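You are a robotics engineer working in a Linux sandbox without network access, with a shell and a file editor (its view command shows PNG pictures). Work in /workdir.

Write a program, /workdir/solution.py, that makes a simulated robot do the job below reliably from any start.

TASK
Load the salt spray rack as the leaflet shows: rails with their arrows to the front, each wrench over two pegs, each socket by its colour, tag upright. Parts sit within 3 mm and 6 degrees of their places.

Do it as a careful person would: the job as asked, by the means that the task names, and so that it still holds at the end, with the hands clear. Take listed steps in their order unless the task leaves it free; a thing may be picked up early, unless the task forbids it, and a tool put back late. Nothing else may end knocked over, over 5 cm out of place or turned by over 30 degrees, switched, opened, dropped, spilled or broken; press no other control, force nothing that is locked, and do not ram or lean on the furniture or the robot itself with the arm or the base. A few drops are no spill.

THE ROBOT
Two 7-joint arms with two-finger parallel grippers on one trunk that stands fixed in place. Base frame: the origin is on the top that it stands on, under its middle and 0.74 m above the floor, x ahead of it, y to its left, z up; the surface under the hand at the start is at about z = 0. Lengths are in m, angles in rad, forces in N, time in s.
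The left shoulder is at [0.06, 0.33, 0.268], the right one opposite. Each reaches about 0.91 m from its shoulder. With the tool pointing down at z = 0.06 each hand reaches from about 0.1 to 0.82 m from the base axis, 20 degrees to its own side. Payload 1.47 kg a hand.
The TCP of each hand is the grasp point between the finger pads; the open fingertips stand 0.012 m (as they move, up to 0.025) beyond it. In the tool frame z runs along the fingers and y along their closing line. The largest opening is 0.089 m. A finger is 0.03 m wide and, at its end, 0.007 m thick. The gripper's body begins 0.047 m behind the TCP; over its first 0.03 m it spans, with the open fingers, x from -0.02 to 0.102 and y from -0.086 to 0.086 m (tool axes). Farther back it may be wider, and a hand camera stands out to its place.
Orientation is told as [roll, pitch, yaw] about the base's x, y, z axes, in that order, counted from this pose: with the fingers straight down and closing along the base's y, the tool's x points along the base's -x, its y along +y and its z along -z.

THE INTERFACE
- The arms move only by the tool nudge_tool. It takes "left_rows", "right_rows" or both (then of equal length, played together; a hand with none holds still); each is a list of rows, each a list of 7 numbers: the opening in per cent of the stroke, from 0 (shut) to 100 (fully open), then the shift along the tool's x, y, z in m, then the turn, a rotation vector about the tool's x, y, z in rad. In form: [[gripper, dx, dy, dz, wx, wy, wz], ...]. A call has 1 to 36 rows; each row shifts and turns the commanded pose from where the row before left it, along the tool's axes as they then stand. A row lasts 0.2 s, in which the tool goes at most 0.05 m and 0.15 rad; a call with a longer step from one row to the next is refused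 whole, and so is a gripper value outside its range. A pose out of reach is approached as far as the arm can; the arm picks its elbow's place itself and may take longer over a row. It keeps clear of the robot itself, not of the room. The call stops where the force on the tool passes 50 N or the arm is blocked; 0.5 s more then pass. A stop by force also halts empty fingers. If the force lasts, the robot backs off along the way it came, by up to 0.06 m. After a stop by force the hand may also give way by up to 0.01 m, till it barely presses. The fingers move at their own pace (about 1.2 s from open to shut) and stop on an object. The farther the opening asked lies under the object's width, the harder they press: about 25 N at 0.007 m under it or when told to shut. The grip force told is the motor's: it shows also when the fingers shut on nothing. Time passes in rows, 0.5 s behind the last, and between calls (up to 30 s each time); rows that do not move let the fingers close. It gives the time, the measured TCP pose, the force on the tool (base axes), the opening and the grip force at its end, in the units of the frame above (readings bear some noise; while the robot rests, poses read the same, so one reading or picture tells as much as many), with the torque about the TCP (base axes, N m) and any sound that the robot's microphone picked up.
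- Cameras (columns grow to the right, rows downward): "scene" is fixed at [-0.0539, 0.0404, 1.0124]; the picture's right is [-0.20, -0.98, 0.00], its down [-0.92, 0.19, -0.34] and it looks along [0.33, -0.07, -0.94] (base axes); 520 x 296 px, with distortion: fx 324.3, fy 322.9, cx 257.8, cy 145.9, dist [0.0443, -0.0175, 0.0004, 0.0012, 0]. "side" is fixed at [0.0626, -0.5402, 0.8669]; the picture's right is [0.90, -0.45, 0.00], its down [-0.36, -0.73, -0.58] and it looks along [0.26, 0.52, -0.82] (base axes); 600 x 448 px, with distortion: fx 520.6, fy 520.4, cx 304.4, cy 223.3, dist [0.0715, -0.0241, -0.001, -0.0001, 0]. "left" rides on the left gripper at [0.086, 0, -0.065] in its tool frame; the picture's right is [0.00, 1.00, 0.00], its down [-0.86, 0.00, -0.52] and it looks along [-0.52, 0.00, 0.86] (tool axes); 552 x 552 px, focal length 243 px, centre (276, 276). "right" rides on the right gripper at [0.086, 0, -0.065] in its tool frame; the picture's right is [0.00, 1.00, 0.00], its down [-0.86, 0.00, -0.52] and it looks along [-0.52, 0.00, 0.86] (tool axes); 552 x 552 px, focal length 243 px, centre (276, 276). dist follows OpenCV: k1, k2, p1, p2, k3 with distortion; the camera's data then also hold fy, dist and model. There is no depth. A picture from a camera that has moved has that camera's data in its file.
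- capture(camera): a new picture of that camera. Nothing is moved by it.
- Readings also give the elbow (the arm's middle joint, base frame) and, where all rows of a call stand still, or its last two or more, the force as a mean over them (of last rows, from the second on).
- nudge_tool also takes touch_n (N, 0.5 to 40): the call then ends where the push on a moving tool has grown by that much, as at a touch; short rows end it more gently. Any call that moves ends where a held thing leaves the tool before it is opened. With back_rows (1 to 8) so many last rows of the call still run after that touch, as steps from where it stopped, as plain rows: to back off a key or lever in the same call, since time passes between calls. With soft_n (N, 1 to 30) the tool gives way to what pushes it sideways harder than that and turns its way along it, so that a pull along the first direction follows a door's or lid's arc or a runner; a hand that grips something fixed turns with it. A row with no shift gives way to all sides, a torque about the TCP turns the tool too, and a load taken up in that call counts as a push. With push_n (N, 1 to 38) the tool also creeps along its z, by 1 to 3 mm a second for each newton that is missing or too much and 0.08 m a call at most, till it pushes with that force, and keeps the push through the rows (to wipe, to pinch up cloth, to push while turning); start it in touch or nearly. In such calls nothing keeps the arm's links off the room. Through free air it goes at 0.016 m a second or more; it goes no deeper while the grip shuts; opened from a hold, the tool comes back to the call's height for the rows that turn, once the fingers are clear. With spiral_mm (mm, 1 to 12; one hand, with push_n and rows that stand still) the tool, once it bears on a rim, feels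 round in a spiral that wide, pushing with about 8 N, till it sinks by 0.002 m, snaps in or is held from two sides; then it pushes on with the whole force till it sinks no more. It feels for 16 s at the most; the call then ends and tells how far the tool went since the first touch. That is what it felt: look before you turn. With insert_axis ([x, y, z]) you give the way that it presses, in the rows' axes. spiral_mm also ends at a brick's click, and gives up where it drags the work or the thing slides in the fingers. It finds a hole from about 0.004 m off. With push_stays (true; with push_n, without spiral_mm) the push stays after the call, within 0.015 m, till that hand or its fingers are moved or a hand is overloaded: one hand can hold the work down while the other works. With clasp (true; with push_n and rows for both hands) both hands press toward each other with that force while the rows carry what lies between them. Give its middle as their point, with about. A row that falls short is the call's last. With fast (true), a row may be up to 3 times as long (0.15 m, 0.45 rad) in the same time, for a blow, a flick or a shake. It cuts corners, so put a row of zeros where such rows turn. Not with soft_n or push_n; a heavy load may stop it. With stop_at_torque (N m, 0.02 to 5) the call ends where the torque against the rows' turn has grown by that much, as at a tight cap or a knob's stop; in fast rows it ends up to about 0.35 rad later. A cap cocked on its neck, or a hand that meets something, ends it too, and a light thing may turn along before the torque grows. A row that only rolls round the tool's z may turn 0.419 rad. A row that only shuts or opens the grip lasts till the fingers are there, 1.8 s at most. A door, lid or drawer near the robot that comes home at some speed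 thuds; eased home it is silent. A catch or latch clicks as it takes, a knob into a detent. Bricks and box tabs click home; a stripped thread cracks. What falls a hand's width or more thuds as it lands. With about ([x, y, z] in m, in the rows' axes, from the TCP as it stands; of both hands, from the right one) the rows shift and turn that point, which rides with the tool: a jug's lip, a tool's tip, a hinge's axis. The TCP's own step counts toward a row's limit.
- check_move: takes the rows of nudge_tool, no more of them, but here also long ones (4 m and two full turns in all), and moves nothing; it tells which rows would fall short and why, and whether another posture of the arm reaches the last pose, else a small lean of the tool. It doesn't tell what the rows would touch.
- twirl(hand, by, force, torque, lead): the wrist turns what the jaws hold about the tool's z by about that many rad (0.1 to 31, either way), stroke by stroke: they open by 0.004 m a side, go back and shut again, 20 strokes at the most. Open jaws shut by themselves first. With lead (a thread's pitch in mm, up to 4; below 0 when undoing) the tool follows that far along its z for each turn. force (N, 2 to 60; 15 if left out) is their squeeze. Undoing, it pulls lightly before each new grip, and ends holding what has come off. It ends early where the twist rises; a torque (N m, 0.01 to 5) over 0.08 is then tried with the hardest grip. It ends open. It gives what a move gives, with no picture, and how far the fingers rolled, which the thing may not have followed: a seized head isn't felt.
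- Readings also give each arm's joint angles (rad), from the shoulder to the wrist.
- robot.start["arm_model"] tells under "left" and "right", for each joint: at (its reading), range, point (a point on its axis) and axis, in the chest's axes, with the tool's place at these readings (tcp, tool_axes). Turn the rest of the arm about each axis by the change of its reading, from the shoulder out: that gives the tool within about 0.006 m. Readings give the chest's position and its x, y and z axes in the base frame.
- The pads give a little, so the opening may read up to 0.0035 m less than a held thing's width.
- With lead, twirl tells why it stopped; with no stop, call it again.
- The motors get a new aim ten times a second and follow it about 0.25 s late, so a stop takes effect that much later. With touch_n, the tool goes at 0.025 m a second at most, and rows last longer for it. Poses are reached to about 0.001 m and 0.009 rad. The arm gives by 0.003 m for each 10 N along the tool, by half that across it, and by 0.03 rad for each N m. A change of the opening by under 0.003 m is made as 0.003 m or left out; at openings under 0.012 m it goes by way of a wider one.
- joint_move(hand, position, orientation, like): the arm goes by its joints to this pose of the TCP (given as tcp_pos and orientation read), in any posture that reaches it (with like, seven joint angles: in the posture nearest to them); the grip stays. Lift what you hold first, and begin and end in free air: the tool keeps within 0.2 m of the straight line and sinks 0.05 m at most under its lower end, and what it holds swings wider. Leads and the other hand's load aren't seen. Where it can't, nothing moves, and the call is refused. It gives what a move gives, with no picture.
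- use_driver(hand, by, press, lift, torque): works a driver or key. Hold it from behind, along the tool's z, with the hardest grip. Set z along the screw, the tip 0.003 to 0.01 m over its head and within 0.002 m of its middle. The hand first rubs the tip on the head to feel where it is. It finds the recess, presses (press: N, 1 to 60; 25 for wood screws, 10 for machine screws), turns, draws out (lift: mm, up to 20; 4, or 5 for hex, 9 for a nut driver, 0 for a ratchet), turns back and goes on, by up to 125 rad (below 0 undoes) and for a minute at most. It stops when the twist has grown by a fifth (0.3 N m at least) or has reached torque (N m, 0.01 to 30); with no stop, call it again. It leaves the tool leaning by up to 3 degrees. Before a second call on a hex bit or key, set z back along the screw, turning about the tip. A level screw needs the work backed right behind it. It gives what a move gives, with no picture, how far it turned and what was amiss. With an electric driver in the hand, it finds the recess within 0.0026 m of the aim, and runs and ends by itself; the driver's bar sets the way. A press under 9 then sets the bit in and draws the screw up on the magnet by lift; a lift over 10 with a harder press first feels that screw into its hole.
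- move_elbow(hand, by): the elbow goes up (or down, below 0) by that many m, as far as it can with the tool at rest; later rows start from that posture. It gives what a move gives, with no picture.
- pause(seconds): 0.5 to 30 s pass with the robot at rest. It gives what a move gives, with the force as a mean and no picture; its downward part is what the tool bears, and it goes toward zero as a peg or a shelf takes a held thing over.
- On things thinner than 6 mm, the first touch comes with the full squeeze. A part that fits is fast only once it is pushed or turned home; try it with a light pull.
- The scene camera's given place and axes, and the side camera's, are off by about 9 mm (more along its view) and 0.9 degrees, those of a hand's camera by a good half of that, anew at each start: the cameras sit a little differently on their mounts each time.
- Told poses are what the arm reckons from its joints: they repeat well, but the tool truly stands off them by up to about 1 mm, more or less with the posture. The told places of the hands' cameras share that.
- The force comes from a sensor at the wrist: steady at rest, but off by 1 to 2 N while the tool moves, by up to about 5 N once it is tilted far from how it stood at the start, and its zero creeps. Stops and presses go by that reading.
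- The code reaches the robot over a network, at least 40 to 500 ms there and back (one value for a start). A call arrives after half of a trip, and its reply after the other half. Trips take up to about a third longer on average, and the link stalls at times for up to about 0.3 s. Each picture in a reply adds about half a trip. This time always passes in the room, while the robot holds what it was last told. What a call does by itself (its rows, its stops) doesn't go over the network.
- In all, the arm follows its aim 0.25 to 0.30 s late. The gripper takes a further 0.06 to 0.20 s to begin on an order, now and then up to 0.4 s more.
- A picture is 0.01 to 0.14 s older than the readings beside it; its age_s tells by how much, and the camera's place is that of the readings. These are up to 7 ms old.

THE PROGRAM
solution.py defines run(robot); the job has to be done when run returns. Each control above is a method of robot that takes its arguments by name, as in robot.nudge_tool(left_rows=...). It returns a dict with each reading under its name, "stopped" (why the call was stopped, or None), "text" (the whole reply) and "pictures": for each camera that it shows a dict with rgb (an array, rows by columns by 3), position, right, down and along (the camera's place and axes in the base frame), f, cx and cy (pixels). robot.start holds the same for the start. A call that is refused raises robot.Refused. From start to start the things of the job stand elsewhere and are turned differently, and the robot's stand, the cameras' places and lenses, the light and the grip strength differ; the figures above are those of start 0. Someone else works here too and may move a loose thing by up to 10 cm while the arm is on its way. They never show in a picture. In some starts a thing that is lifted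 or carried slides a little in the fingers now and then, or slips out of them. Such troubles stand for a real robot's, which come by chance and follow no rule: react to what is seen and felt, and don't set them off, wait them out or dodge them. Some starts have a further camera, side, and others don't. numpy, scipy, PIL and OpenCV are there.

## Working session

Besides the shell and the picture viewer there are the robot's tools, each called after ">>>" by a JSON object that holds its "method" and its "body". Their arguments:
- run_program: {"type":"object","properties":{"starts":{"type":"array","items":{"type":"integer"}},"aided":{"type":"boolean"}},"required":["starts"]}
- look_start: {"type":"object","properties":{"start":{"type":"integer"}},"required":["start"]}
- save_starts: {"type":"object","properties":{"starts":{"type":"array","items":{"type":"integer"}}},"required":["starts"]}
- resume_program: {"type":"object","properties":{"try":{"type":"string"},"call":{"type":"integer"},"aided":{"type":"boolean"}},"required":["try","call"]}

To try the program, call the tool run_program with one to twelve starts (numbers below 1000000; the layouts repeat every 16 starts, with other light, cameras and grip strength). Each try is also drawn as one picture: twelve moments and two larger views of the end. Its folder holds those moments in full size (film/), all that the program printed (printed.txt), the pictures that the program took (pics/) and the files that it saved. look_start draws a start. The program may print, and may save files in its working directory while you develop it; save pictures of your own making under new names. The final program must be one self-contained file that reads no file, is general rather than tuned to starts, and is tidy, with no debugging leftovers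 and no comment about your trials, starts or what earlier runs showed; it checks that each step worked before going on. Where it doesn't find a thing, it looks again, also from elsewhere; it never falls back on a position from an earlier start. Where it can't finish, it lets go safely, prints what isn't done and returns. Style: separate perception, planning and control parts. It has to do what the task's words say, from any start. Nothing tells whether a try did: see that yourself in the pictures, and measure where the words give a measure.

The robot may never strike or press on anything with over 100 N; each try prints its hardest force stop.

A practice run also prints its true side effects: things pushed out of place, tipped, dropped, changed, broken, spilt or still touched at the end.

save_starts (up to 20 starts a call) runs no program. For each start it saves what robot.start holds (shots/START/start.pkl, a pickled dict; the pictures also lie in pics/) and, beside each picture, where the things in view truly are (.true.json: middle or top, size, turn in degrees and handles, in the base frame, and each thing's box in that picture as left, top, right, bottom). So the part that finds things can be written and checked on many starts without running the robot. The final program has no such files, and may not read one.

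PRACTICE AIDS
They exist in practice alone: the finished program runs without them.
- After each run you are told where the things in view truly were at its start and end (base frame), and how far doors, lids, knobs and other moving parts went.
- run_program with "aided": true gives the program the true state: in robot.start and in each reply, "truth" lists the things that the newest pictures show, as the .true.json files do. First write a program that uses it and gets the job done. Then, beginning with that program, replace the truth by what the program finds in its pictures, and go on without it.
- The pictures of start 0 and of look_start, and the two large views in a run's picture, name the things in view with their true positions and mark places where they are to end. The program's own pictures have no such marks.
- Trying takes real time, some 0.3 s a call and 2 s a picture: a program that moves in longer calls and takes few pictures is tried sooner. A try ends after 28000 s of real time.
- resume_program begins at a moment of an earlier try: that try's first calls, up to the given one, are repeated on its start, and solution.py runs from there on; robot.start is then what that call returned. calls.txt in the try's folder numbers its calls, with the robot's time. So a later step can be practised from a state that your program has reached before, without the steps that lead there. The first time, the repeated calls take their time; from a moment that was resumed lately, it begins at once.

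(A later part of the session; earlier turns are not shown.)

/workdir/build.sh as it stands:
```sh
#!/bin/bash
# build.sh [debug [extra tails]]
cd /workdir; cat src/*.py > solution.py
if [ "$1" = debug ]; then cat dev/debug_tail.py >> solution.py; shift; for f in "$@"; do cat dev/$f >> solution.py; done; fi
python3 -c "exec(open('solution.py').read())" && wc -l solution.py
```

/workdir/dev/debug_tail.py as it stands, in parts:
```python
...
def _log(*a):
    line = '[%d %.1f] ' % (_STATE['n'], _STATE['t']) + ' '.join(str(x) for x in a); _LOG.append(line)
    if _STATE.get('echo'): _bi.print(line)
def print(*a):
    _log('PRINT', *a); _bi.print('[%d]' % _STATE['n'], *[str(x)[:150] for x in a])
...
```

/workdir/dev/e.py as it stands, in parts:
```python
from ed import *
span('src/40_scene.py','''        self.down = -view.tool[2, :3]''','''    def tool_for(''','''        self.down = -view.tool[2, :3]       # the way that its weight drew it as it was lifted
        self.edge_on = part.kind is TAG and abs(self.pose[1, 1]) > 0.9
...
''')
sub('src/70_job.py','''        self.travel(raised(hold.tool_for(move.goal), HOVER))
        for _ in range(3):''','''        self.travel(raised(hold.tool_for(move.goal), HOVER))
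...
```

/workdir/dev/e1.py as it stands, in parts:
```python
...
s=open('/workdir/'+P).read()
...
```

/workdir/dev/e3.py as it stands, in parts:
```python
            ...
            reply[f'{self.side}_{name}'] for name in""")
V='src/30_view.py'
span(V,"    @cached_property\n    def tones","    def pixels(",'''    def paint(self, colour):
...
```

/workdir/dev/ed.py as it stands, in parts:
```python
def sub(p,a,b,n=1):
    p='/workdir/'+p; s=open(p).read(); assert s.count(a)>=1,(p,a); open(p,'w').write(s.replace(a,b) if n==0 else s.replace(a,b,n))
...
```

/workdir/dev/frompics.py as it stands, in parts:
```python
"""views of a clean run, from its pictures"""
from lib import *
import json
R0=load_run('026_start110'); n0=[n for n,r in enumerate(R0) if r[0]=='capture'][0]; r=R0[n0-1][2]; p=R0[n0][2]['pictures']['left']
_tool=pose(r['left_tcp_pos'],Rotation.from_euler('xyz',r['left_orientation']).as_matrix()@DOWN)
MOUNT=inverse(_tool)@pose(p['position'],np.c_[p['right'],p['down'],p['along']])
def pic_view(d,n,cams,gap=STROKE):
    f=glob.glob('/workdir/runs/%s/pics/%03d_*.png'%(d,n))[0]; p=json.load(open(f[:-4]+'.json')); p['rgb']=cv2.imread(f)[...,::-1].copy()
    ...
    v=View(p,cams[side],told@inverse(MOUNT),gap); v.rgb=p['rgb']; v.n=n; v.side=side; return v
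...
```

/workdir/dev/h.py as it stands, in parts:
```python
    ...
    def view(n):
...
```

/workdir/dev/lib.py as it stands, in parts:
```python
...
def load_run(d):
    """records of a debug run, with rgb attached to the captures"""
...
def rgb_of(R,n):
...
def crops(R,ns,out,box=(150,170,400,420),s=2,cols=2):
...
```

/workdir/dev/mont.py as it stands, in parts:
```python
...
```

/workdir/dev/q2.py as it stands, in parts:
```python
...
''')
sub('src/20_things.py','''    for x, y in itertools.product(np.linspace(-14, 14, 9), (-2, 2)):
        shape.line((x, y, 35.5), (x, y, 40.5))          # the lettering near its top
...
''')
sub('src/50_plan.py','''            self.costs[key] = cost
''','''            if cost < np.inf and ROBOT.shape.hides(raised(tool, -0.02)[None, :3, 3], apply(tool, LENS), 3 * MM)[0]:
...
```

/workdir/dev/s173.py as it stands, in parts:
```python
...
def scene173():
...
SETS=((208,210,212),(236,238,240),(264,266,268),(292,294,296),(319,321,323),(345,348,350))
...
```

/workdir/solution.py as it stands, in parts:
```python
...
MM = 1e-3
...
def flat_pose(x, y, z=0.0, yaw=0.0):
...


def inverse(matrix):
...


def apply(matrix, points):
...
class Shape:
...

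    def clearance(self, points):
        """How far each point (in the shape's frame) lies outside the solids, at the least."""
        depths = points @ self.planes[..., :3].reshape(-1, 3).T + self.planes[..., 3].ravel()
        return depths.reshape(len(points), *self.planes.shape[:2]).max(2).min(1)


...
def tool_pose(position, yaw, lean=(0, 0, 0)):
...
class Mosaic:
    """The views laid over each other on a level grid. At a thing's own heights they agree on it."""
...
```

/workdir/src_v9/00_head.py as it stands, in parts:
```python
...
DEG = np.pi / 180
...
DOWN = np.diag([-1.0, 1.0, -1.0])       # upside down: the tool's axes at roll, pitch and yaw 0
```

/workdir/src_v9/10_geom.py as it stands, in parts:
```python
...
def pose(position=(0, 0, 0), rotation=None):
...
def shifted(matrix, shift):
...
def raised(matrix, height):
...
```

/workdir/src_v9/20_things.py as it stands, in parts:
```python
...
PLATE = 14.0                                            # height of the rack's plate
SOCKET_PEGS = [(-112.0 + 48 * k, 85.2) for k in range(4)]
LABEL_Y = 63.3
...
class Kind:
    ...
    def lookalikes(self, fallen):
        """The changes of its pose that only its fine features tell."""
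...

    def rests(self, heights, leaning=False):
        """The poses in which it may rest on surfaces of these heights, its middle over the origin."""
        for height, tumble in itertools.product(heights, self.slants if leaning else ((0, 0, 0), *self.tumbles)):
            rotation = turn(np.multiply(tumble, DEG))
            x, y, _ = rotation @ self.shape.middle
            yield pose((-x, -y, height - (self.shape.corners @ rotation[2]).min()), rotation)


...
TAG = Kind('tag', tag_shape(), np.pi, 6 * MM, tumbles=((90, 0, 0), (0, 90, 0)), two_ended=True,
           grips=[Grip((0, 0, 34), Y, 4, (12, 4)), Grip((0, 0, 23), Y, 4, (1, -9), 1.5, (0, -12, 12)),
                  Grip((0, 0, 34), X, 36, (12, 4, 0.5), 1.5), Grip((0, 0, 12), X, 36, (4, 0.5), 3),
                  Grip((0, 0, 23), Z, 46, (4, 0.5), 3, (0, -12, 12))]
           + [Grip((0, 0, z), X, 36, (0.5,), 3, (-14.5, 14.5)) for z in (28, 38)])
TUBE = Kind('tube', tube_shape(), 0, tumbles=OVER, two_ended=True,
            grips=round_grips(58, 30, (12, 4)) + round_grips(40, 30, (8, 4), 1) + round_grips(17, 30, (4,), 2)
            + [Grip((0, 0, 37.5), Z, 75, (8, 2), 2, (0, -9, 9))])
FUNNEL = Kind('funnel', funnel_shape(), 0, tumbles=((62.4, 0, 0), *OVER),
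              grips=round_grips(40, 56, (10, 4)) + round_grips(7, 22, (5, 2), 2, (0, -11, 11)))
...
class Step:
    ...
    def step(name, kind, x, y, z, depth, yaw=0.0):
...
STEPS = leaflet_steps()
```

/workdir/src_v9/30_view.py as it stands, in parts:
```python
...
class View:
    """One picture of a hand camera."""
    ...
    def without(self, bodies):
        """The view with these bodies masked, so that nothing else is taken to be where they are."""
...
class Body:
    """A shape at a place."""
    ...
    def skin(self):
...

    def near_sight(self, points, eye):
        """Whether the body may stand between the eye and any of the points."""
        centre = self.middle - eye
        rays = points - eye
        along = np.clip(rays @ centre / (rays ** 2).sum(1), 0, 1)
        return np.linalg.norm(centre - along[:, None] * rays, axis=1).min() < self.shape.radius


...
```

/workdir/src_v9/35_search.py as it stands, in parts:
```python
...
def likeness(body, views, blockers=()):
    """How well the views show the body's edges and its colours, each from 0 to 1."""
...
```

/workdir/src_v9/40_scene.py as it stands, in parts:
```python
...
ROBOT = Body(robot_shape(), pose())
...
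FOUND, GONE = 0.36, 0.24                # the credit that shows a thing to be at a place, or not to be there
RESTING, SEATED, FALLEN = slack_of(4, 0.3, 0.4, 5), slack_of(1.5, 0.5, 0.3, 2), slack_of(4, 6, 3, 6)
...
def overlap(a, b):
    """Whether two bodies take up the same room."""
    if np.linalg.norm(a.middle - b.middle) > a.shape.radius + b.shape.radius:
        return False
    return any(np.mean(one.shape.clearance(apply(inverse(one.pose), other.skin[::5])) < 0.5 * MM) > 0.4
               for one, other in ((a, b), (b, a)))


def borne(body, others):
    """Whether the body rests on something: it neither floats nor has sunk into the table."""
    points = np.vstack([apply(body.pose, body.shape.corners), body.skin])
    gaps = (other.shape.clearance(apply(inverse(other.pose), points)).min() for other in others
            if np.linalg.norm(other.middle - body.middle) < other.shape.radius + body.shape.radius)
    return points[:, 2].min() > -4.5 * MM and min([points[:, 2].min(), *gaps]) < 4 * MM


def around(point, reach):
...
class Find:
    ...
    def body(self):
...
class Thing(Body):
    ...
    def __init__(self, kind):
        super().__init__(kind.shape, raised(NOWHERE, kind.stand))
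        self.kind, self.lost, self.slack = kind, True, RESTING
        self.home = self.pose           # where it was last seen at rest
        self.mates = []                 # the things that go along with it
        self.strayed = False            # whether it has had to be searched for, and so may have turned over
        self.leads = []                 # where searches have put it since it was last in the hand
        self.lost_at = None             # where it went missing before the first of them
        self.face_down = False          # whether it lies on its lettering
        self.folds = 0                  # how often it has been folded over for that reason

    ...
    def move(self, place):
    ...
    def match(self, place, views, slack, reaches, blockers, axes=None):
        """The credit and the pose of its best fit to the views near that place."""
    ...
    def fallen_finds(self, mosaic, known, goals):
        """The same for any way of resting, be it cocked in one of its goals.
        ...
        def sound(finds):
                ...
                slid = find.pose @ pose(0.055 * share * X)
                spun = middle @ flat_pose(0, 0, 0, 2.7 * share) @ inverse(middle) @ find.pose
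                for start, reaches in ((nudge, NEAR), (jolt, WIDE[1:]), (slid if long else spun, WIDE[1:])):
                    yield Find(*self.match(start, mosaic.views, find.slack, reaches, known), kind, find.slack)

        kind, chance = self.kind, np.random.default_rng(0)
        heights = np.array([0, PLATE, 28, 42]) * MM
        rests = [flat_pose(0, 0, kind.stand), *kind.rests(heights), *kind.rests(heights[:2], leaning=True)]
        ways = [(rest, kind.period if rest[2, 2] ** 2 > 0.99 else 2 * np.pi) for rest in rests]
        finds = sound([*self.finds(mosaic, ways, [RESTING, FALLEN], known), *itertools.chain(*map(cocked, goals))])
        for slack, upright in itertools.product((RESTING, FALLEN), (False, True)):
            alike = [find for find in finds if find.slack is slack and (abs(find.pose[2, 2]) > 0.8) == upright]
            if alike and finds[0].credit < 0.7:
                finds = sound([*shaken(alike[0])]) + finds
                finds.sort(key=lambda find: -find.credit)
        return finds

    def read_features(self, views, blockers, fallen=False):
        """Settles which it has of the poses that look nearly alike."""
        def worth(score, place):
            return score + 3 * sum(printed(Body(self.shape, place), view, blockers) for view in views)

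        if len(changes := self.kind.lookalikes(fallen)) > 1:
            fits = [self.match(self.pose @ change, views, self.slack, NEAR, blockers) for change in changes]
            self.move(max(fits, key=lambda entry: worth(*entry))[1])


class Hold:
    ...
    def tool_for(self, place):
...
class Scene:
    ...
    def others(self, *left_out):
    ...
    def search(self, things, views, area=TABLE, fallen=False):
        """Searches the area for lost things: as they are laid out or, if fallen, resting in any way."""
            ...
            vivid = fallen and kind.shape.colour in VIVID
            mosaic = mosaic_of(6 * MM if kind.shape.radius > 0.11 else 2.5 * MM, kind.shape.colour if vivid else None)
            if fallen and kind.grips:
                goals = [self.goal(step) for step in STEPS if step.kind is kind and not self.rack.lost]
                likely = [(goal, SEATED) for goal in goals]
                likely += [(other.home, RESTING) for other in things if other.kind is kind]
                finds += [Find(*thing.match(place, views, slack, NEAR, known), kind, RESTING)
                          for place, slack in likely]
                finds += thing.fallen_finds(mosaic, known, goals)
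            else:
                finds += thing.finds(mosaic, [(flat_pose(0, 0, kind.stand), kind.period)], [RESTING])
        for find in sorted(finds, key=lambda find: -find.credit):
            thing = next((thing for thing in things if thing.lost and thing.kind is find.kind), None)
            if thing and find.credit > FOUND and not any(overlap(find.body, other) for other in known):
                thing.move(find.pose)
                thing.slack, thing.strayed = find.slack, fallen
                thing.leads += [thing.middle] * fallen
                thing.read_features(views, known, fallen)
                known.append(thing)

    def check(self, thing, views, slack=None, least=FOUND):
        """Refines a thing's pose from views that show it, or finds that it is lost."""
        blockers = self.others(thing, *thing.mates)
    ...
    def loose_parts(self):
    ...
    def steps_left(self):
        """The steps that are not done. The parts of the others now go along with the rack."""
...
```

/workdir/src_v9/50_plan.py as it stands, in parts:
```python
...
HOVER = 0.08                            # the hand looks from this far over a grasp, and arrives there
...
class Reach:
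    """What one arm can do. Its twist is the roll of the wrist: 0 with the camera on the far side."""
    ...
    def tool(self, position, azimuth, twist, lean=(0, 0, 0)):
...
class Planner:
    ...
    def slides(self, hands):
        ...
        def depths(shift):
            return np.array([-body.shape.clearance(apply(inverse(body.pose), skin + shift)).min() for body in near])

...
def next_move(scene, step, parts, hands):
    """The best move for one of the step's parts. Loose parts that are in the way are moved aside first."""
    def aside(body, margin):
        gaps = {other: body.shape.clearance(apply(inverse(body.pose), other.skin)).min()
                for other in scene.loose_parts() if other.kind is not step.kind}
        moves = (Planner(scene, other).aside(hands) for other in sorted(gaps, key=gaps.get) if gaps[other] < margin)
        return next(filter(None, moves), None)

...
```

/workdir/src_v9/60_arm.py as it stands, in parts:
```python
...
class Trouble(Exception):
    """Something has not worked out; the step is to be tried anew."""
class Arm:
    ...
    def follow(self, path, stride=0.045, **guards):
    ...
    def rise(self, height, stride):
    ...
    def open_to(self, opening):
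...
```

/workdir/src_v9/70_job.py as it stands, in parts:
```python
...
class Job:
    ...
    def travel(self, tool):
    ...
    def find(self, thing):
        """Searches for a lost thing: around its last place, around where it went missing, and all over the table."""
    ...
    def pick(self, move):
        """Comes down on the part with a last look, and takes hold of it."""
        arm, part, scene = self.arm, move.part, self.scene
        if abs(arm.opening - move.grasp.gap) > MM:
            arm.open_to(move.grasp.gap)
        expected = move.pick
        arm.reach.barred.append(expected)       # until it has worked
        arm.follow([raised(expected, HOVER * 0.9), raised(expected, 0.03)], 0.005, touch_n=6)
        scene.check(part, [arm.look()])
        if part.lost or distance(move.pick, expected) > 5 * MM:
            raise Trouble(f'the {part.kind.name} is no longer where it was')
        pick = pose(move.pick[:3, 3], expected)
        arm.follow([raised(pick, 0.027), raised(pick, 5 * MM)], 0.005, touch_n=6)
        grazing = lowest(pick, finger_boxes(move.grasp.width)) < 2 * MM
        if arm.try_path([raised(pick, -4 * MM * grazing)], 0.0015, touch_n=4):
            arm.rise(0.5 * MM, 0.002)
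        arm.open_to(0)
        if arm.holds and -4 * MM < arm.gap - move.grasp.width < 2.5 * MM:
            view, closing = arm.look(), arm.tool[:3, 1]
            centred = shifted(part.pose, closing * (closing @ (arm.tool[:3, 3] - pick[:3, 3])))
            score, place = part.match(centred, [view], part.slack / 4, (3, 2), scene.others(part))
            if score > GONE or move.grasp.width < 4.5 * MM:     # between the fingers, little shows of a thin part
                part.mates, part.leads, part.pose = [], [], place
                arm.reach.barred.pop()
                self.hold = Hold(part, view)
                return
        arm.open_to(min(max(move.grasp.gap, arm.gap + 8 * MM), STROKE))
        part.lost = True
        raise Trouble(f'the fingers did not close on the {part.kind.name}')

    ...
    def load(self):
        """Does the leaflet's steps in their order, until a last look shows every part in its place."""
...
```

```bash
cd /workdir/dev; python3 - <<'E'
from ed import *
sub('src/30_view.py','''    def near_sight(self, points, eye):''','''    def clearance(self, points):
        return self.shape.clearance(apply(inverse(self.pose), points))

    def near_sight(self, points, eye):''')
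sub('src/40_scene.py','''    return any(np.mean(one.shape.clearance(apply(inverse(one.pose), other.skin[::5])) < 0.5 * MM) > 0.4
               for one, other in ((a, b), (b, a)))''','''    return any(np.mean(one.clearance(other.skin[::5]) < 0.5 * MM) > 0.4 for one, other in ((a, b), (b, a)))''')
sub('src/40_scene.py','other.shape.clearance(apply(inverse(other.pose), points)).min()','other.clearance(points).min()')
sub('src/50_plan.py','-body.shape.clearance(apply(inverse(body.pose), skin + shift)).min()','-body.clearance(skin + shift).min()')
sub('src/50_plan.py','''        gaps = {other: body.shape.clearance(apply(inverse(body.pose), other.skin)).min()
                for other in scene.loose_parts() if other.kind is not step.kind}''','''        gaps = {other: body.clearance(other.skin).min() for other in scene.loose_parts() if other.kind is not step.kind}''')
sub('src/40_scene.py','''        self.lost_at = None ''','''        self.misses = 0                 # and how many have failed
        self.lost_at = None ''')
sub('src/40_scene.py','''        self.lost_at = None             # where it went missing before the first of them''','''        self.lost_at = None             # where it went missing before those searches''')
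sub('src/40_scene.py','''    def read_features(self, views, blockers, fallen=False):''','''    def finds_on_labels(self, views, rack, known):
        """Its fits on the rack's labels, where the masks of the other searches would hide it.

        Labels and pegs can pass for a part, so only very good fits count until searches have failed.
        """
        kind, masked = self.kind, [body for body in known if body is not rack]
        area = around(apply(rack.pose, np.mean(SOCKET_PEGS, 0).tolist() + [0]) * MM, 0.11)
        ways = [(rest @ change, kind.period if rest[2, 2] ** 2 > 0.99 else 2 * np.pi)
                for rest in kind.rests([PLATE * MM]) for change in kind.lookalikes(False)[::2]]
        finds = self.finds(Mosaic([view.without(masked) for view in views], area, 2.5 * MM), ways, [RESTING, FALLEN], known)
        return [find for find in finds if find.credit > 0.56 - 0.04 * self.misses and borne(find.body, known)
                and min(body.clearance(find.body.skin).min() for body in known) > -2.5 * MM]

    def read_features(self, views, blockers, fallen=False):''')
sub('src/40_scene.py','''        area = around(apply(rack.pose, np.mean(SOCKET_PEGS, 0).tolist() + [0]) * MM, 0.11)
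        ways = [(rest @ change, kind.period if rest[2, 2] ** 2 > 0.99 else 2 * np.pi)
                for rest in kind.rests([PLATE * MM]) for change in kind.lookalikes(False)[::2]]
        finds = self.finds(Mosaic([view.without(masked) for view in views], area, 2.5 * MM), ways, [RESTING, FALLEN], known)
        return [find for find in finds if find.credit > 0.56 - 0.04 * self.misses and borne(find.body, known)
''','''        labels = apply(rack.pose, np.array([np.mean(SOCKET_PEGS, 0)[0], LABEL_Y, PLATE]) * MM)
        mosaic = Mosaic([view.without(masked) for view in views], around(labels, 0.11), 2.5 * MM)
        ways = [kind.way(rest @ change) for rest in kind.rests([PLATE * MM]) for change in kind.lookalikes(False)[::2]]
        return [find for find in self.finds(mosaic, ways, [RESTING, FALLEN], known)
                if find.credit > 0.56 - 0.04 * self.misses and borne(find.body, known)
''')
sub('src/40_scene.py','''        ways = [(rest, kind.period if rest[2, 2] ** 2 > 0.99 else 2 * np.pi) for rest in rests]
        finds = sound([*self.finds(mosaic, ways, [RESTING, FALLEN], known), *itertools.chain(*map(cocked, goals))])''',
'''        finds = self.finds(mosaic, [*map(kind.way, rests)], [RESTING, FALLEN], known)
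        finds = sound(itertools.chain(finds, *map(cocked, goals)))''')
sub('src/40_scene.py','''[(flat_pose(0, 0, kind.stand), kind.period)]''','''[kind.way(flat_pose(0, 0, kind.stand))]''')
sub('src/20_things.py','''    def rests(self, heights, leaning=False):''','''    def way(self, rest):
        """A way of resting: that pose, and the turn about the vertical after which it looks as before."""
        return rest, self.period if rest[2, 2] ** 2 > 0.99 else 2 * np.pi

    def rests(self, heights, leaning=False):''')
sub('src/40_scene.py','''                finds += thing.fallen_finds(mosaic, known, goals)
''','''                finds += thing.fallen_finds(mosaic, known, goals)
                if kind.shape.radius < 0.025 and self.rack in known:
                    finds += thing.finds_on_labels(views, self.rack, known)
''')
sub('src/40_scene.py','''                known.append(thing)
''','''                known.append(thing)
        for thing in things:
            thing.misses += fallen and thing.lost
''')
sub('src/70_job.py','part.mates, part.leads, part.pose = [], [], place','part.mates, part.leads, part.misses, part.pose = [], [], 0, place')
E
cd ..; ./build.sh; awk 'length>120' solution.py; grep -n "shape.clearance" solution.py; cd dev; cat > t173.py <<'E'
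from s173 import *
for k in map(int,sys.argv[1:]):
    S,cams=scene173(); w=S.parts[6]; V=[pic_view(d,n,cams) for n in SETS[k]]; t=time.time()
    S.search([w],V,around(np.array([.28,-.26,0]),0.22),True); print(SETS[k],w.lost,w.misses,v6(w.pose),'F' if w.slack is FALLEN else 'R','%.0fs'%(time.time()-t),flush=True)
    if not w.lost:
        hands=[(Reach(s),tool_pose((0.3,0.3*Reach(s).sign,0.3),0),0) for s in ('left','right')]
        m=next_move(S,STEPS[6],[w],hands); print('   ',m and (m.part.kind.name,m.final,round(m.cost,1),m.grasp.width))
E
export OMP_NUM_THREADS=1; python3 t173.py 0 1 2 & python3 t173.py 3 4 5; wait
```

```text
2157 solution.py
733:        return self.shape.clearance(apply(inverse(self.pose), points))
1080:            return (ROBOT.shape.clearance(body.skin[::5]).min() > -4 * MM
(208, 210, 212) False 0 [ 300.41 -210.59   14.07    0.9    -0.15  -13.07] F 16s
(292, 294, 296) False 0 [ 299.72 -210.71   14.15    0.16    1.22  -12.49] F 16s
    ('silver socket', True, np.float64(1.0), 0.0254)
(236, 238, 240) False 0 [ 300.11 -209.27   14.14    2.81   -0.74   45.7 ] F 14s
    ('silver socket', True, np.float64(1.1), 0.0254)
(319, 321, 323) False 0 [ 299.28 -210.85   13.48    0.36    0.8    47.04] F 14s
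    ('silver socket', True, np.float64(1.1), 0.0254)
(345, 348, 350) False 0 [ 297.95 -211.69   13.21   -1.46    3.24  -13.17] F 14s
    ('silver socket', True, np.float64(1.2), 0.0254)
    ('silver socket', True, np.float64(1.1), 0.0254)
(264, 266, 268) False 0 [ 300.98 -210.92   14.88    0.19   -0.48  -11.84] F 18s
    ('silver socket', True, np.float64(1.0), 0.0254)
```

```bash
cd /workdir/dev; python3 - <<'E'
import glob,os,pickle,numpy as np
caps=[int(l.split()[0]) for l in open('../runs/041_start173/calls.txt') if 'capture' in l]
ns=sorted(int(os.path.basename(f).split('_')[0]) for f in glob.glob('../runs/041_start173/pics/*.png')); ns=[n for n in ns if n]
print({n:c for n,c in zip(ns,caps) if 190<n<215})
st,c=pickle.load(open('cases/S_173.pk','rb'))
ST=dict(poses=[p.tolist() for p,l in st],lost=[bool(l) for p,l in st],cams={k:(a.tolist(),[np.array(x).tolist() for x in b]) for k,(a,b) in c.items()})
open('resume173.py','w').write('''
_ST=%r
def _begin(s):
    S=s.scene; T=[S.rack,S.tag_holder,*S.furniture,*S.parts]
    for t,p,l in zip(T,_ST['poses'],_ST['lost']): t.pose=t.home=np.array(p); t.lost=l
    for a in s.arms: c,t=_ST['cams'][a.side]; a.camera.correction=np.array(c); a.camera.tints=[np.array(x) for x in t]
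    S.steps_left(); w=S.parts[6]; w.lost=True; s.arm=s.arms[1]; w.pose=flat_pose(*s.arm.tool[:2,3],0.05)
Job.begin=_begin
_sl=Scene.steps_left
Scene.steps_left=lambda s:[x for x in _sl(s) if 'wrench' in x.name or 'rail' in x.name or 'silver' in x.name or 'black' in x.name]
Job.inspect=lambda s:None
'''%ST)
E
sed -n 158,172p ../runs/041_start173/calls.txt; cd ..; ./build.sh debug resume173.py
```

```text
{192: 160, 194: 162, 198: 166, 208: 175, 210: 177, 212: 179}
158 375.9 s check_move
159 379.9 s nudge_tool
160 380.3 s capture
161 384.4 s nudge_tool
162 384.7 s capture
163 387.4 s nudge_tool
164 389.5 s nudge_tool
165 390.9 s nudge_tool
166 391.3 s capture
167 393.3 s nudge_tool
168 395.2 s nudge_tool
169 398.6 s nudge_tool
170 400.3 s nudge_tool
171 402.4 s nudge_tool
172 404.0 s nudge_tool
2240 solution.py
```

>>> {"method": "resume_program", "body": {"try": "041_start173", "call": 173}}

```text
start 173: the program ran to its end; ended at 970 s after 165 calls; force stops 0; side effects: none; picture: runs/042_start173/film.png
truly, at the start (base frame, m): rack base middle [0.363, -0.152, 0.017], turned 91.0 degrees; peg rail middle [0.401, 0.022, 0.018], turned -91.0 degrees; peg rail middle [0.417, 0.094, 0.018], turned -79.0 degrees; silver ring wrench middle [0.253, -0.433, 0.017], turned 8.0 degrees; silver test socket middle [0.198, 0.094, 0.019], turned -72.0 degrees; black ring wrench middle [0.241, -0.354, 0.017], turned 8.0 degrees; black test socket middle [0.281, 0.042, 0.019], turned -52.0 degrees; gold ring wrench middle [0.259, -0.473, 0.017], turned 8.0 degrees; gold test socket middle [0.198, -0.064, 0.019], turned -62.0 degrees; blue ring wrench middle [0.247, -0.394, 0.017], turned 8.0 degrees; blue test socket middle [0.215, 0.035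, 0.019], turned -84.0 degrees; collector tube middle [0.035, 0.195, 0.038], turned -128.0 degrees; fog funnel middle [0.27, 0.237, 0.023], turned -139.0 degrees; batch tag middle [0.426, 0.209, 0.029], turned -71.0 degrees; stem thermometer middle [0.287, -0.6, 0.069], turned -90.0 degrees; leaflet middle [0.607, -0.135, 0.133], turned -88.0 degrees
truly, at the end (base frame, m): rack base middle [0.363, -0.152, 0.017], turned 91.0 degrees; peg rail middle [0.399, -0.226, 0.032], turned 74.0 degrees; peg rail middle [0.397, -0.076, 0.032], turned 107.0 degrees; silver ring wrench middle [0.451, -0.15, 0.041], turned 90.0 degrees; silver test socket middle [0.28, -0.265, 0.033], turned -28.0 degrees; black ring wrench middle [0.416, -0.151, 0.04], turned 91.0 degrees; black test socket middle [0.279, -0.217, 0.033], turned -29.0 degrees; gold ring wrench middle [0.381, -0.152, 0.04], turned 91.0 degrees; gold test socket middle [0.198, -0.064, 0.019], turned -62.0 degrees; blue ring wrench middle [0.345, -0.151, 0.04], turned 91.0 degrees; blue test socket middle [0.215, 0.035, 0.019], turned -84.0 degrees; collector tube middle [0.035, 0.195, 0.038], turned -128.0 degrees; fog funnel middle [0.27, 0.237, 0.023], turned -139.0 degrees; batch tag middle [0.426, 0.209, 0.029], turned -71.0 degrees; stem thermometer middle [0.287, -0.6, 0.069], turned -90.0 degrees; air pipe middle [0.345, -0.6, 0.077], turned -90.0 degrees
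[20] Trying again: the fingers did not close on the silver socket.
[44] Trying again: the fingers did not close on the silver socket.
[65] Trying again: the fingers did not close on the silver socket.
[86] Trying again: the fingers did not close on the silver socket.
[107] Trying again: the fingers did not close on the silver socket.
[165] The rack is loaded.
```

```bash
cd /workdir; sed -n 1,62p runs/042_start173/log.txt | cut -c1-175; cd dev; python3 - <<'E'
from lib import *
R=load_run('042_start173'); caps=[n for n,r in enumerate(R) if r[0]=='capture']; print(caps[:20])
ns=[n for n in caps if 9<n<20][-3:]+[n for n in caps if 115<n<135][-3:]
crops(R,ns,'/workdir/v/a.png',(130,130,420,420),1.8,3)
E
```

```text
[6 415.1] search [('silver socket', ([300, -211, 33], [0.01, -0.03, 1.0], 'F', np.float64(0.66)))]
[10 439.9] search [('silver socket', ([300, -211, 33], [0.01, 0.01, 1.0], 'R', np.float64(0.56)))]
[10 439.9] plan silver socket -1 final w25 cost 1.00 gap 38 lean 16/15 tw -0.1/-0.2 [0.304, -0.21, 0.056]
[13 463.4]    match silver socket 0.45 3 [-0.38 -0.11 -0.47 -0.1  -0.34 -0.71]
[13 463.4]    match silver socket 0.45 5 [-0.4  -0.13 -0.5  -0.11 -0.37 -0.85]
[13 463.4]    match silver socket 0.46 3 [-0.19 -0.14 -0.35 -0.1  -0.28  0.38]
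[13 463.4]    match silver socket 0.45 3 [ -0.26  -0.12  -0.35  -0.09  -0.29 -13.41]
[13 463.4]    match silver socket 0.29 3 [ 1.33  0.41  0.19 -0.19  0.22  4.74]
[13 463.4]    match silver socket 0.45 3 [-0.11 -0.11 -0.3  -0.1  -0.23 12.83]
[13 463.4] plan silver socket -1 final w25 cost 0.76 gap 38 lean 15/15 tw -0.1/-0.2 [0.303, -0.21, 0.056]
[15 467.9]    match silver socket 0.41 3 [-0.76 -0.16 -0.62  0.2  -0.28 -0.34]
[15 467.9]    match silver socket 0.41 5 [-0.78 -0.18 -0.66  0.2  -0.32 -0.28]
[17 473.1]    path right  err [-0.47 -0.21  0.36  0.07  0.01  0.02] gap 38.3
[19 474.5]    match silver socket 0.17 2 [-1.94 -0.62  0.09 -0.01 -0.03 -0.05]
[20 476.6] PRINT Trying again: the fingers did not close on the silver socket.
[27 494.6] search [('silver socket', ([300, -211, 33], [0.0, 0.01, 1.0], 'R', np.float64(0.57)))]
[31 519.8] search [('silver socket', ([300, -211, 33], [0.0, 0.01, 1.0], 'R', np.float64(0.54)))]
[31 519.8] plan silver socket 1 final w25 cost 1.62 gap 38 lean 15/15 tw 1.3/1.1 [0.304, -0.21, 0.056]
[34 554.4] straighten left [-2.265, 0.691, 2.335, 2.053, -0.48, 1.6, -1.518] [-0.269, -0.398, -0.024, 2.082, -0.01, 1.459, -1.991]
[37 561.7]    match silver socket 0.46 3 [ 0.36 -0.05 -0.08  0.09 -0.2   0.05]
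[37 561.7]    match silver socket 0.46 5 [ 0.35 -0.05 -0.09  0.09 -0.2   0.06]
[37 561.7]    match silver socket 0.47 3 [-0.23 -0.09 -0.23  0.09 -0.09 -0.05]
[37 561.7]    match silver socket 0.44 3 [ -0.01  -0.04  -0.05   0.03  -0.16 -12.55]
[37 561.7]    match silver socket 0.32 3 [ 0.48  0.12  0.22 -0.13  0.38  7.73]
[37 561.7]    match silver socket 0.46 3 [-0.02 -0.05 -0.09  0.01 -0.14 11.98]
[37 561.7] plan silver socket 1 final w25 cost 0.91 gap 38 lean 15/15 tw 1.4/1.1 [0.304, -0.21, 0.056]
[39 566.2]    match silver socket 0.44 3 [-0.26 -0.32 -0.7   0.17 -0.3  -0.59]
[39 566.2]    match silver socket 0.44 5 [-0.26 -0.31 -0.7   0.17 -0.31 -0.58]
[41 571.3]    path left  err [ 0.28 -0.19 -0.69  0.28 -0.13  0.06] gap 38.3
[43 573.0]    match silver socket 0.20 2 [-0.5  -0.25 -0.01  0.   -0.02 -0.01]
[44 575.0] PRINT Trying again: the fingers did not close on the silver socket.
[51 591.1] search [('silver socket', ([299, -213, 32], [0.04, 0.05, 1.0], 'F', np.float64(0.59)))]
[55 618.4] search [('silver socket', ([300, -212, 33], [0.02, -0.0, 1.0], 'F', np.float64(0.58)))]
[55 618.4] plan silver socket 1 final w25 cost 1.18 gap 38 lean 16/15 tw -1.8/-0.9 [0.304, -0.211, 0.056]
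[58 638.3]    match silver socket 0.55 3 [-0.27  0.05  0.31  0.47  0.2   0.43]
[58 638.3]    match silver socket 0.56 3 [-0.   -0.03 -0.01 -0.04  0.06  0.05]
[58 638.3]    match silver socket 0.54 3 [ -0.17  -0.05   0.47  -0.17   0.08 -13.31]
[58 638.3]    match silver socket 0.34 3 [-1.89 -0.1  -1.69 -1.78 13.41  0.38]
[58 638.3]    match silver socket 0.54 3 [-0.17 -0.02  0.49  0.49 -0.27 13.19]
[58 638.3] plan silver socket 1 final w25 cost 1.01 gap 38 lean 16/15 tw -1.8/-0.9 [0.304, -0.211, 0.056]
[60 642.9]    match silver socket 0.37 3 [-1.81  0.3   1.53  2.89  2.36  1.1 ]
[60 642.9]    match silver socket 0.38 5 [-1.84  0.3   1.56  2.91  2.39  1.01]
[62 648.0]    path left  err [ 0.15 -0.43 -0.42 -0.02  0.15 -0.17] gap 38.0
[64 649.4]    match silver socket 0.19 2 [-0.29  0.27  0.19  0.35  0.37 -0.46]
[65 651.4] PRINT Trying again: the fingers did not close on the silver socket.
[72 667.4] search [('silver socket', ([301, -213, 32], [-0.01, 0.06, 1.0], 'F', np.float64(0.62)))]
[76 687.5] search [('silver socket', ([301, -213, 33], [-0.01, 0.03, 1.0], 'R', np.float64(0.52)))]
[76 687.5] plan silver socket 1 final w25 cost 1.80 gap 38 lean 14/15 tw 1.1/1.9 [0.305, -0.212, 0.056]
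[79 710.6]    match silver socket 0.44 3 [0.18 0.11 0.02 0.32 0.11 1.01]
[79 710.6]    match silver socket 0.44 5 [0.17 0.11 0.02 0.32 0.11 1.02]
[79 710.6]    match silver socket 0.45 3 [-0.01  0.05  0.01  0.25  0.08  0.16]
[79 710.6]    match silver socket 0.45 3 [  0.03   0.04   0.06   0.23   0.09 -11.99]
[79 710.6]    match silver socket 0.29 3 [ 1.07  0.09  0.24  0.18  0.33 -2.22]
[79 710.6]    match silver socket 0.43 3 [ 0.08  0.08  0.02  0.2   0.11 12.19]
[79 710.6] plan silver socket 1 final w25 cost 1.42 gap 38 lean 14/15 tw 1.1/1.9 [0.305, -0.212, 0.056]
[81 715.7]    match silver socket 0.47 3 [-0.66  0.14 -0.6   0.33 -0.11  0.96]
[81 715.7]    match silver socket 0.47 5 [-0.66  0.14 -0.59  0.34 -0.11  0.97]
[83 720.9]    path left  err [ 0.16 -0.3  -0.49  0.05 -0.14 -0.01] gap 38.9
[85 722.3]    match silver socket 0.21 2 [ 0.19  0.15 -0.03  0.01 -0.01  1.03]
[86 724.4] PRINT Trying again: the fingers did not close on the silver socket.
[93 741.0] search [('silver socket', ([302, -213, 32], [-0.05, 0.01, 1.0], 'F', np.float64(0.62)))]
[97 761.3] search [('silver socket', ([302, -213, 32], [-0.03, 0.0, 1.0], 'R', np.float64(0.57)))]
[2, 4, 6, 8, 10, 13, 15, 19, 23, 25, 27, 29, 31, 37, 39, 43, 47, 49, 51, 53]
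```

View /workdir/v/a.png

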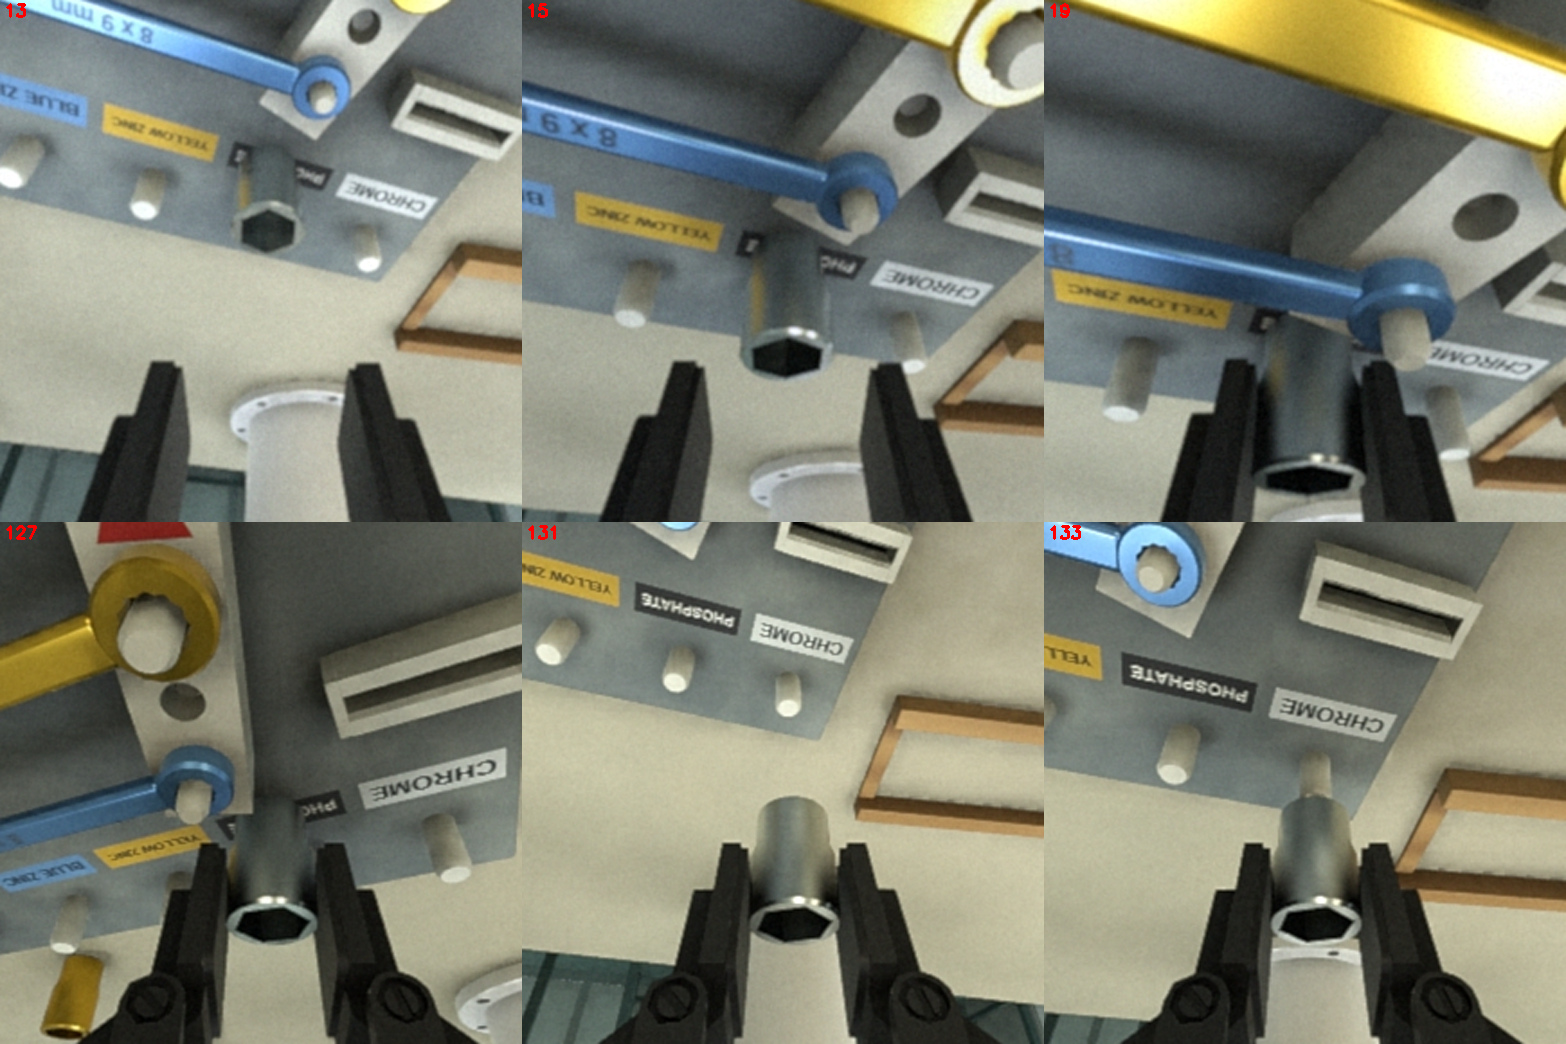

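```bash
cd /workdir/dev; cat > p173.py <<'E'
from s173 import *
R=load_run('042_start173'); S,cams=scene173(); w=S.parts[6]
for n in (13,15,19,43,64,85,106,127):
    side=R[n][1]['camera']; rgb_of(R,n); r=R[n-1][2]
    tool=pose(r[side+'_tcp_pos'],Rotation.from_euler('xyz',r[side+'_orientation']).as_matrix()@DOWN)
    v=View(R[n][2]['pictures'][side],cams[side],tool,r[side+'_finger_gap'])
    best=max((w.match(flat_pose(x,y,PLATE*MM,-13*DEG),[v],RESTING/2,(3,2),S.others(w)) for x in (.299,.302) for y in (-.211,-.213)),key=lambda e:e[0])
    off=[likeness(Body(w.shape,shifted(best[1],np.array(dd)*MM)),[v],S.others(w))[0] for dd in ((6,0,0),(-6,0,0),(0,6,0),(0,-6,0),(0,0,6))]
    print(n,round(r[side+'_finger_gap']/MM,1),round(best[0],2),np.round(likeness(Body(w.shape,best[1]),[v],S.others(w)),2),np.round(off,2))
E
OMP_NUM_THREADS=1 python3 p173.py; cd ..; grep -h -B2 "did not close" runs/0[2-3]*/log.txt | grep "match" | awk '{print $4,$5,$6}' | sort | uniq -c | sort -k1nr | head -30
```

```text
13 38.3 0.45 [0.45 0.64] [0.12 0.08 0.14 0.11 0.12]
15 38.3 0.39 [0.44 0.53] [0.12 0.07 0.13 0.09 0.11]
19 25.7 0.19 [0.44 0.25] [0.13 0.17 0.23 0.22 0.24]
43 25.7 0.17 [0.5  0.21] [0.11 0.05 0.22 0.14 0.09]
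64 25.7 0.18 [0.59 0.18] [0.17 0.15 0.14 0.12 0.14]
85 23.8 0.19 [0.55 0.2 ] [0.14 0.09 0.19 0.2  0.09]
106 24.8 0.26 [0.67 0.24] [0.12 0.11 0.19 0.14 0.11]
127 25.7 0.32 [0.57 0.34] [0.19 0.09 0.18 0.2  0.09]
      2 tag 0.00 2
      1 tag 0.05 2
      1 tag 0.15 2
      1 tag 0.23 2
```

```bash
cd /workdir/dev; python3 - <<'E'
from ed import *
sub('src/70_job.py','''            if score > GONE or move.grasp.width < 4.5 * MM:     # between the fingers, little shows of a thin part
''','''            outline, _ = likeness(Body(part.shape, place), [view], scene.others(part))
            # Between the fingers, a shiny part mirrors their black, and little shows of a thin one.
            if score > GONE or outline > FOUND or move.grasp.width < 4.5 * MM:
''')
sub('src/40_scene.py','(ROBOT.shape.clearance(body.skin[::5])','(ROBOT.clearance(body.skin[::5])')
E
cat > inject4.py <<'E'

# ---------------- INJECTED DROPS ON THE LABELS (test only) ----------------
_put = Job.put
def _put_or_drop(s, move, step):
    if not hasattr(s, 'rng'): s.rng = np.random.default_rng(int(abs(s.scene.rack.pose[0, 3]) * 1e9) % 100000); s.seen = set()
    rng, arm = s.rng, s.arm
    if 'socket' not in step.name or step in s.seen or not move.final: return _put(s, move, step)
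    s.seen.add(step); arm.rise(HOVER, 0.02)
    spot = np.array([rng.uniform(-100, 25), rng.uniform(56, 68), PLATE]) * MM
    goal = pose(apply(s.scene.rack.pose, spot), move.goal); h = rng.uniform(0.012, 0.045)
    s.travel(raised(s.hold.tool_for(goal), HOVER)); arm.follow([raised(s.hold.tool_for(goal), h)], 0.01, touch_n=6)
    _log('DROP', step.name, (spot / MM).round(), round(h / MM), (goal[:3, 3] / MM).round())
    arm.open_to(arm.gap + 9 * MM); arm.rise(0.05, 0.02); arm.open_to(0)
    raise Trouble('DROPPED ' + step.name)
Job.put = _put_or_drop
_sl = Scene.steps_left
Scene.steps_left = lambda s: [x for x in _sl(s) if x.kind not in (TAG, TUBE, FUNNEL) and x.name not in ('silver wrench', 'black wrench')]
Job.inspect = lambda s: None
E
cd ..; ./build.sh debug inject4.py
```

```text
2249 solution.py
```

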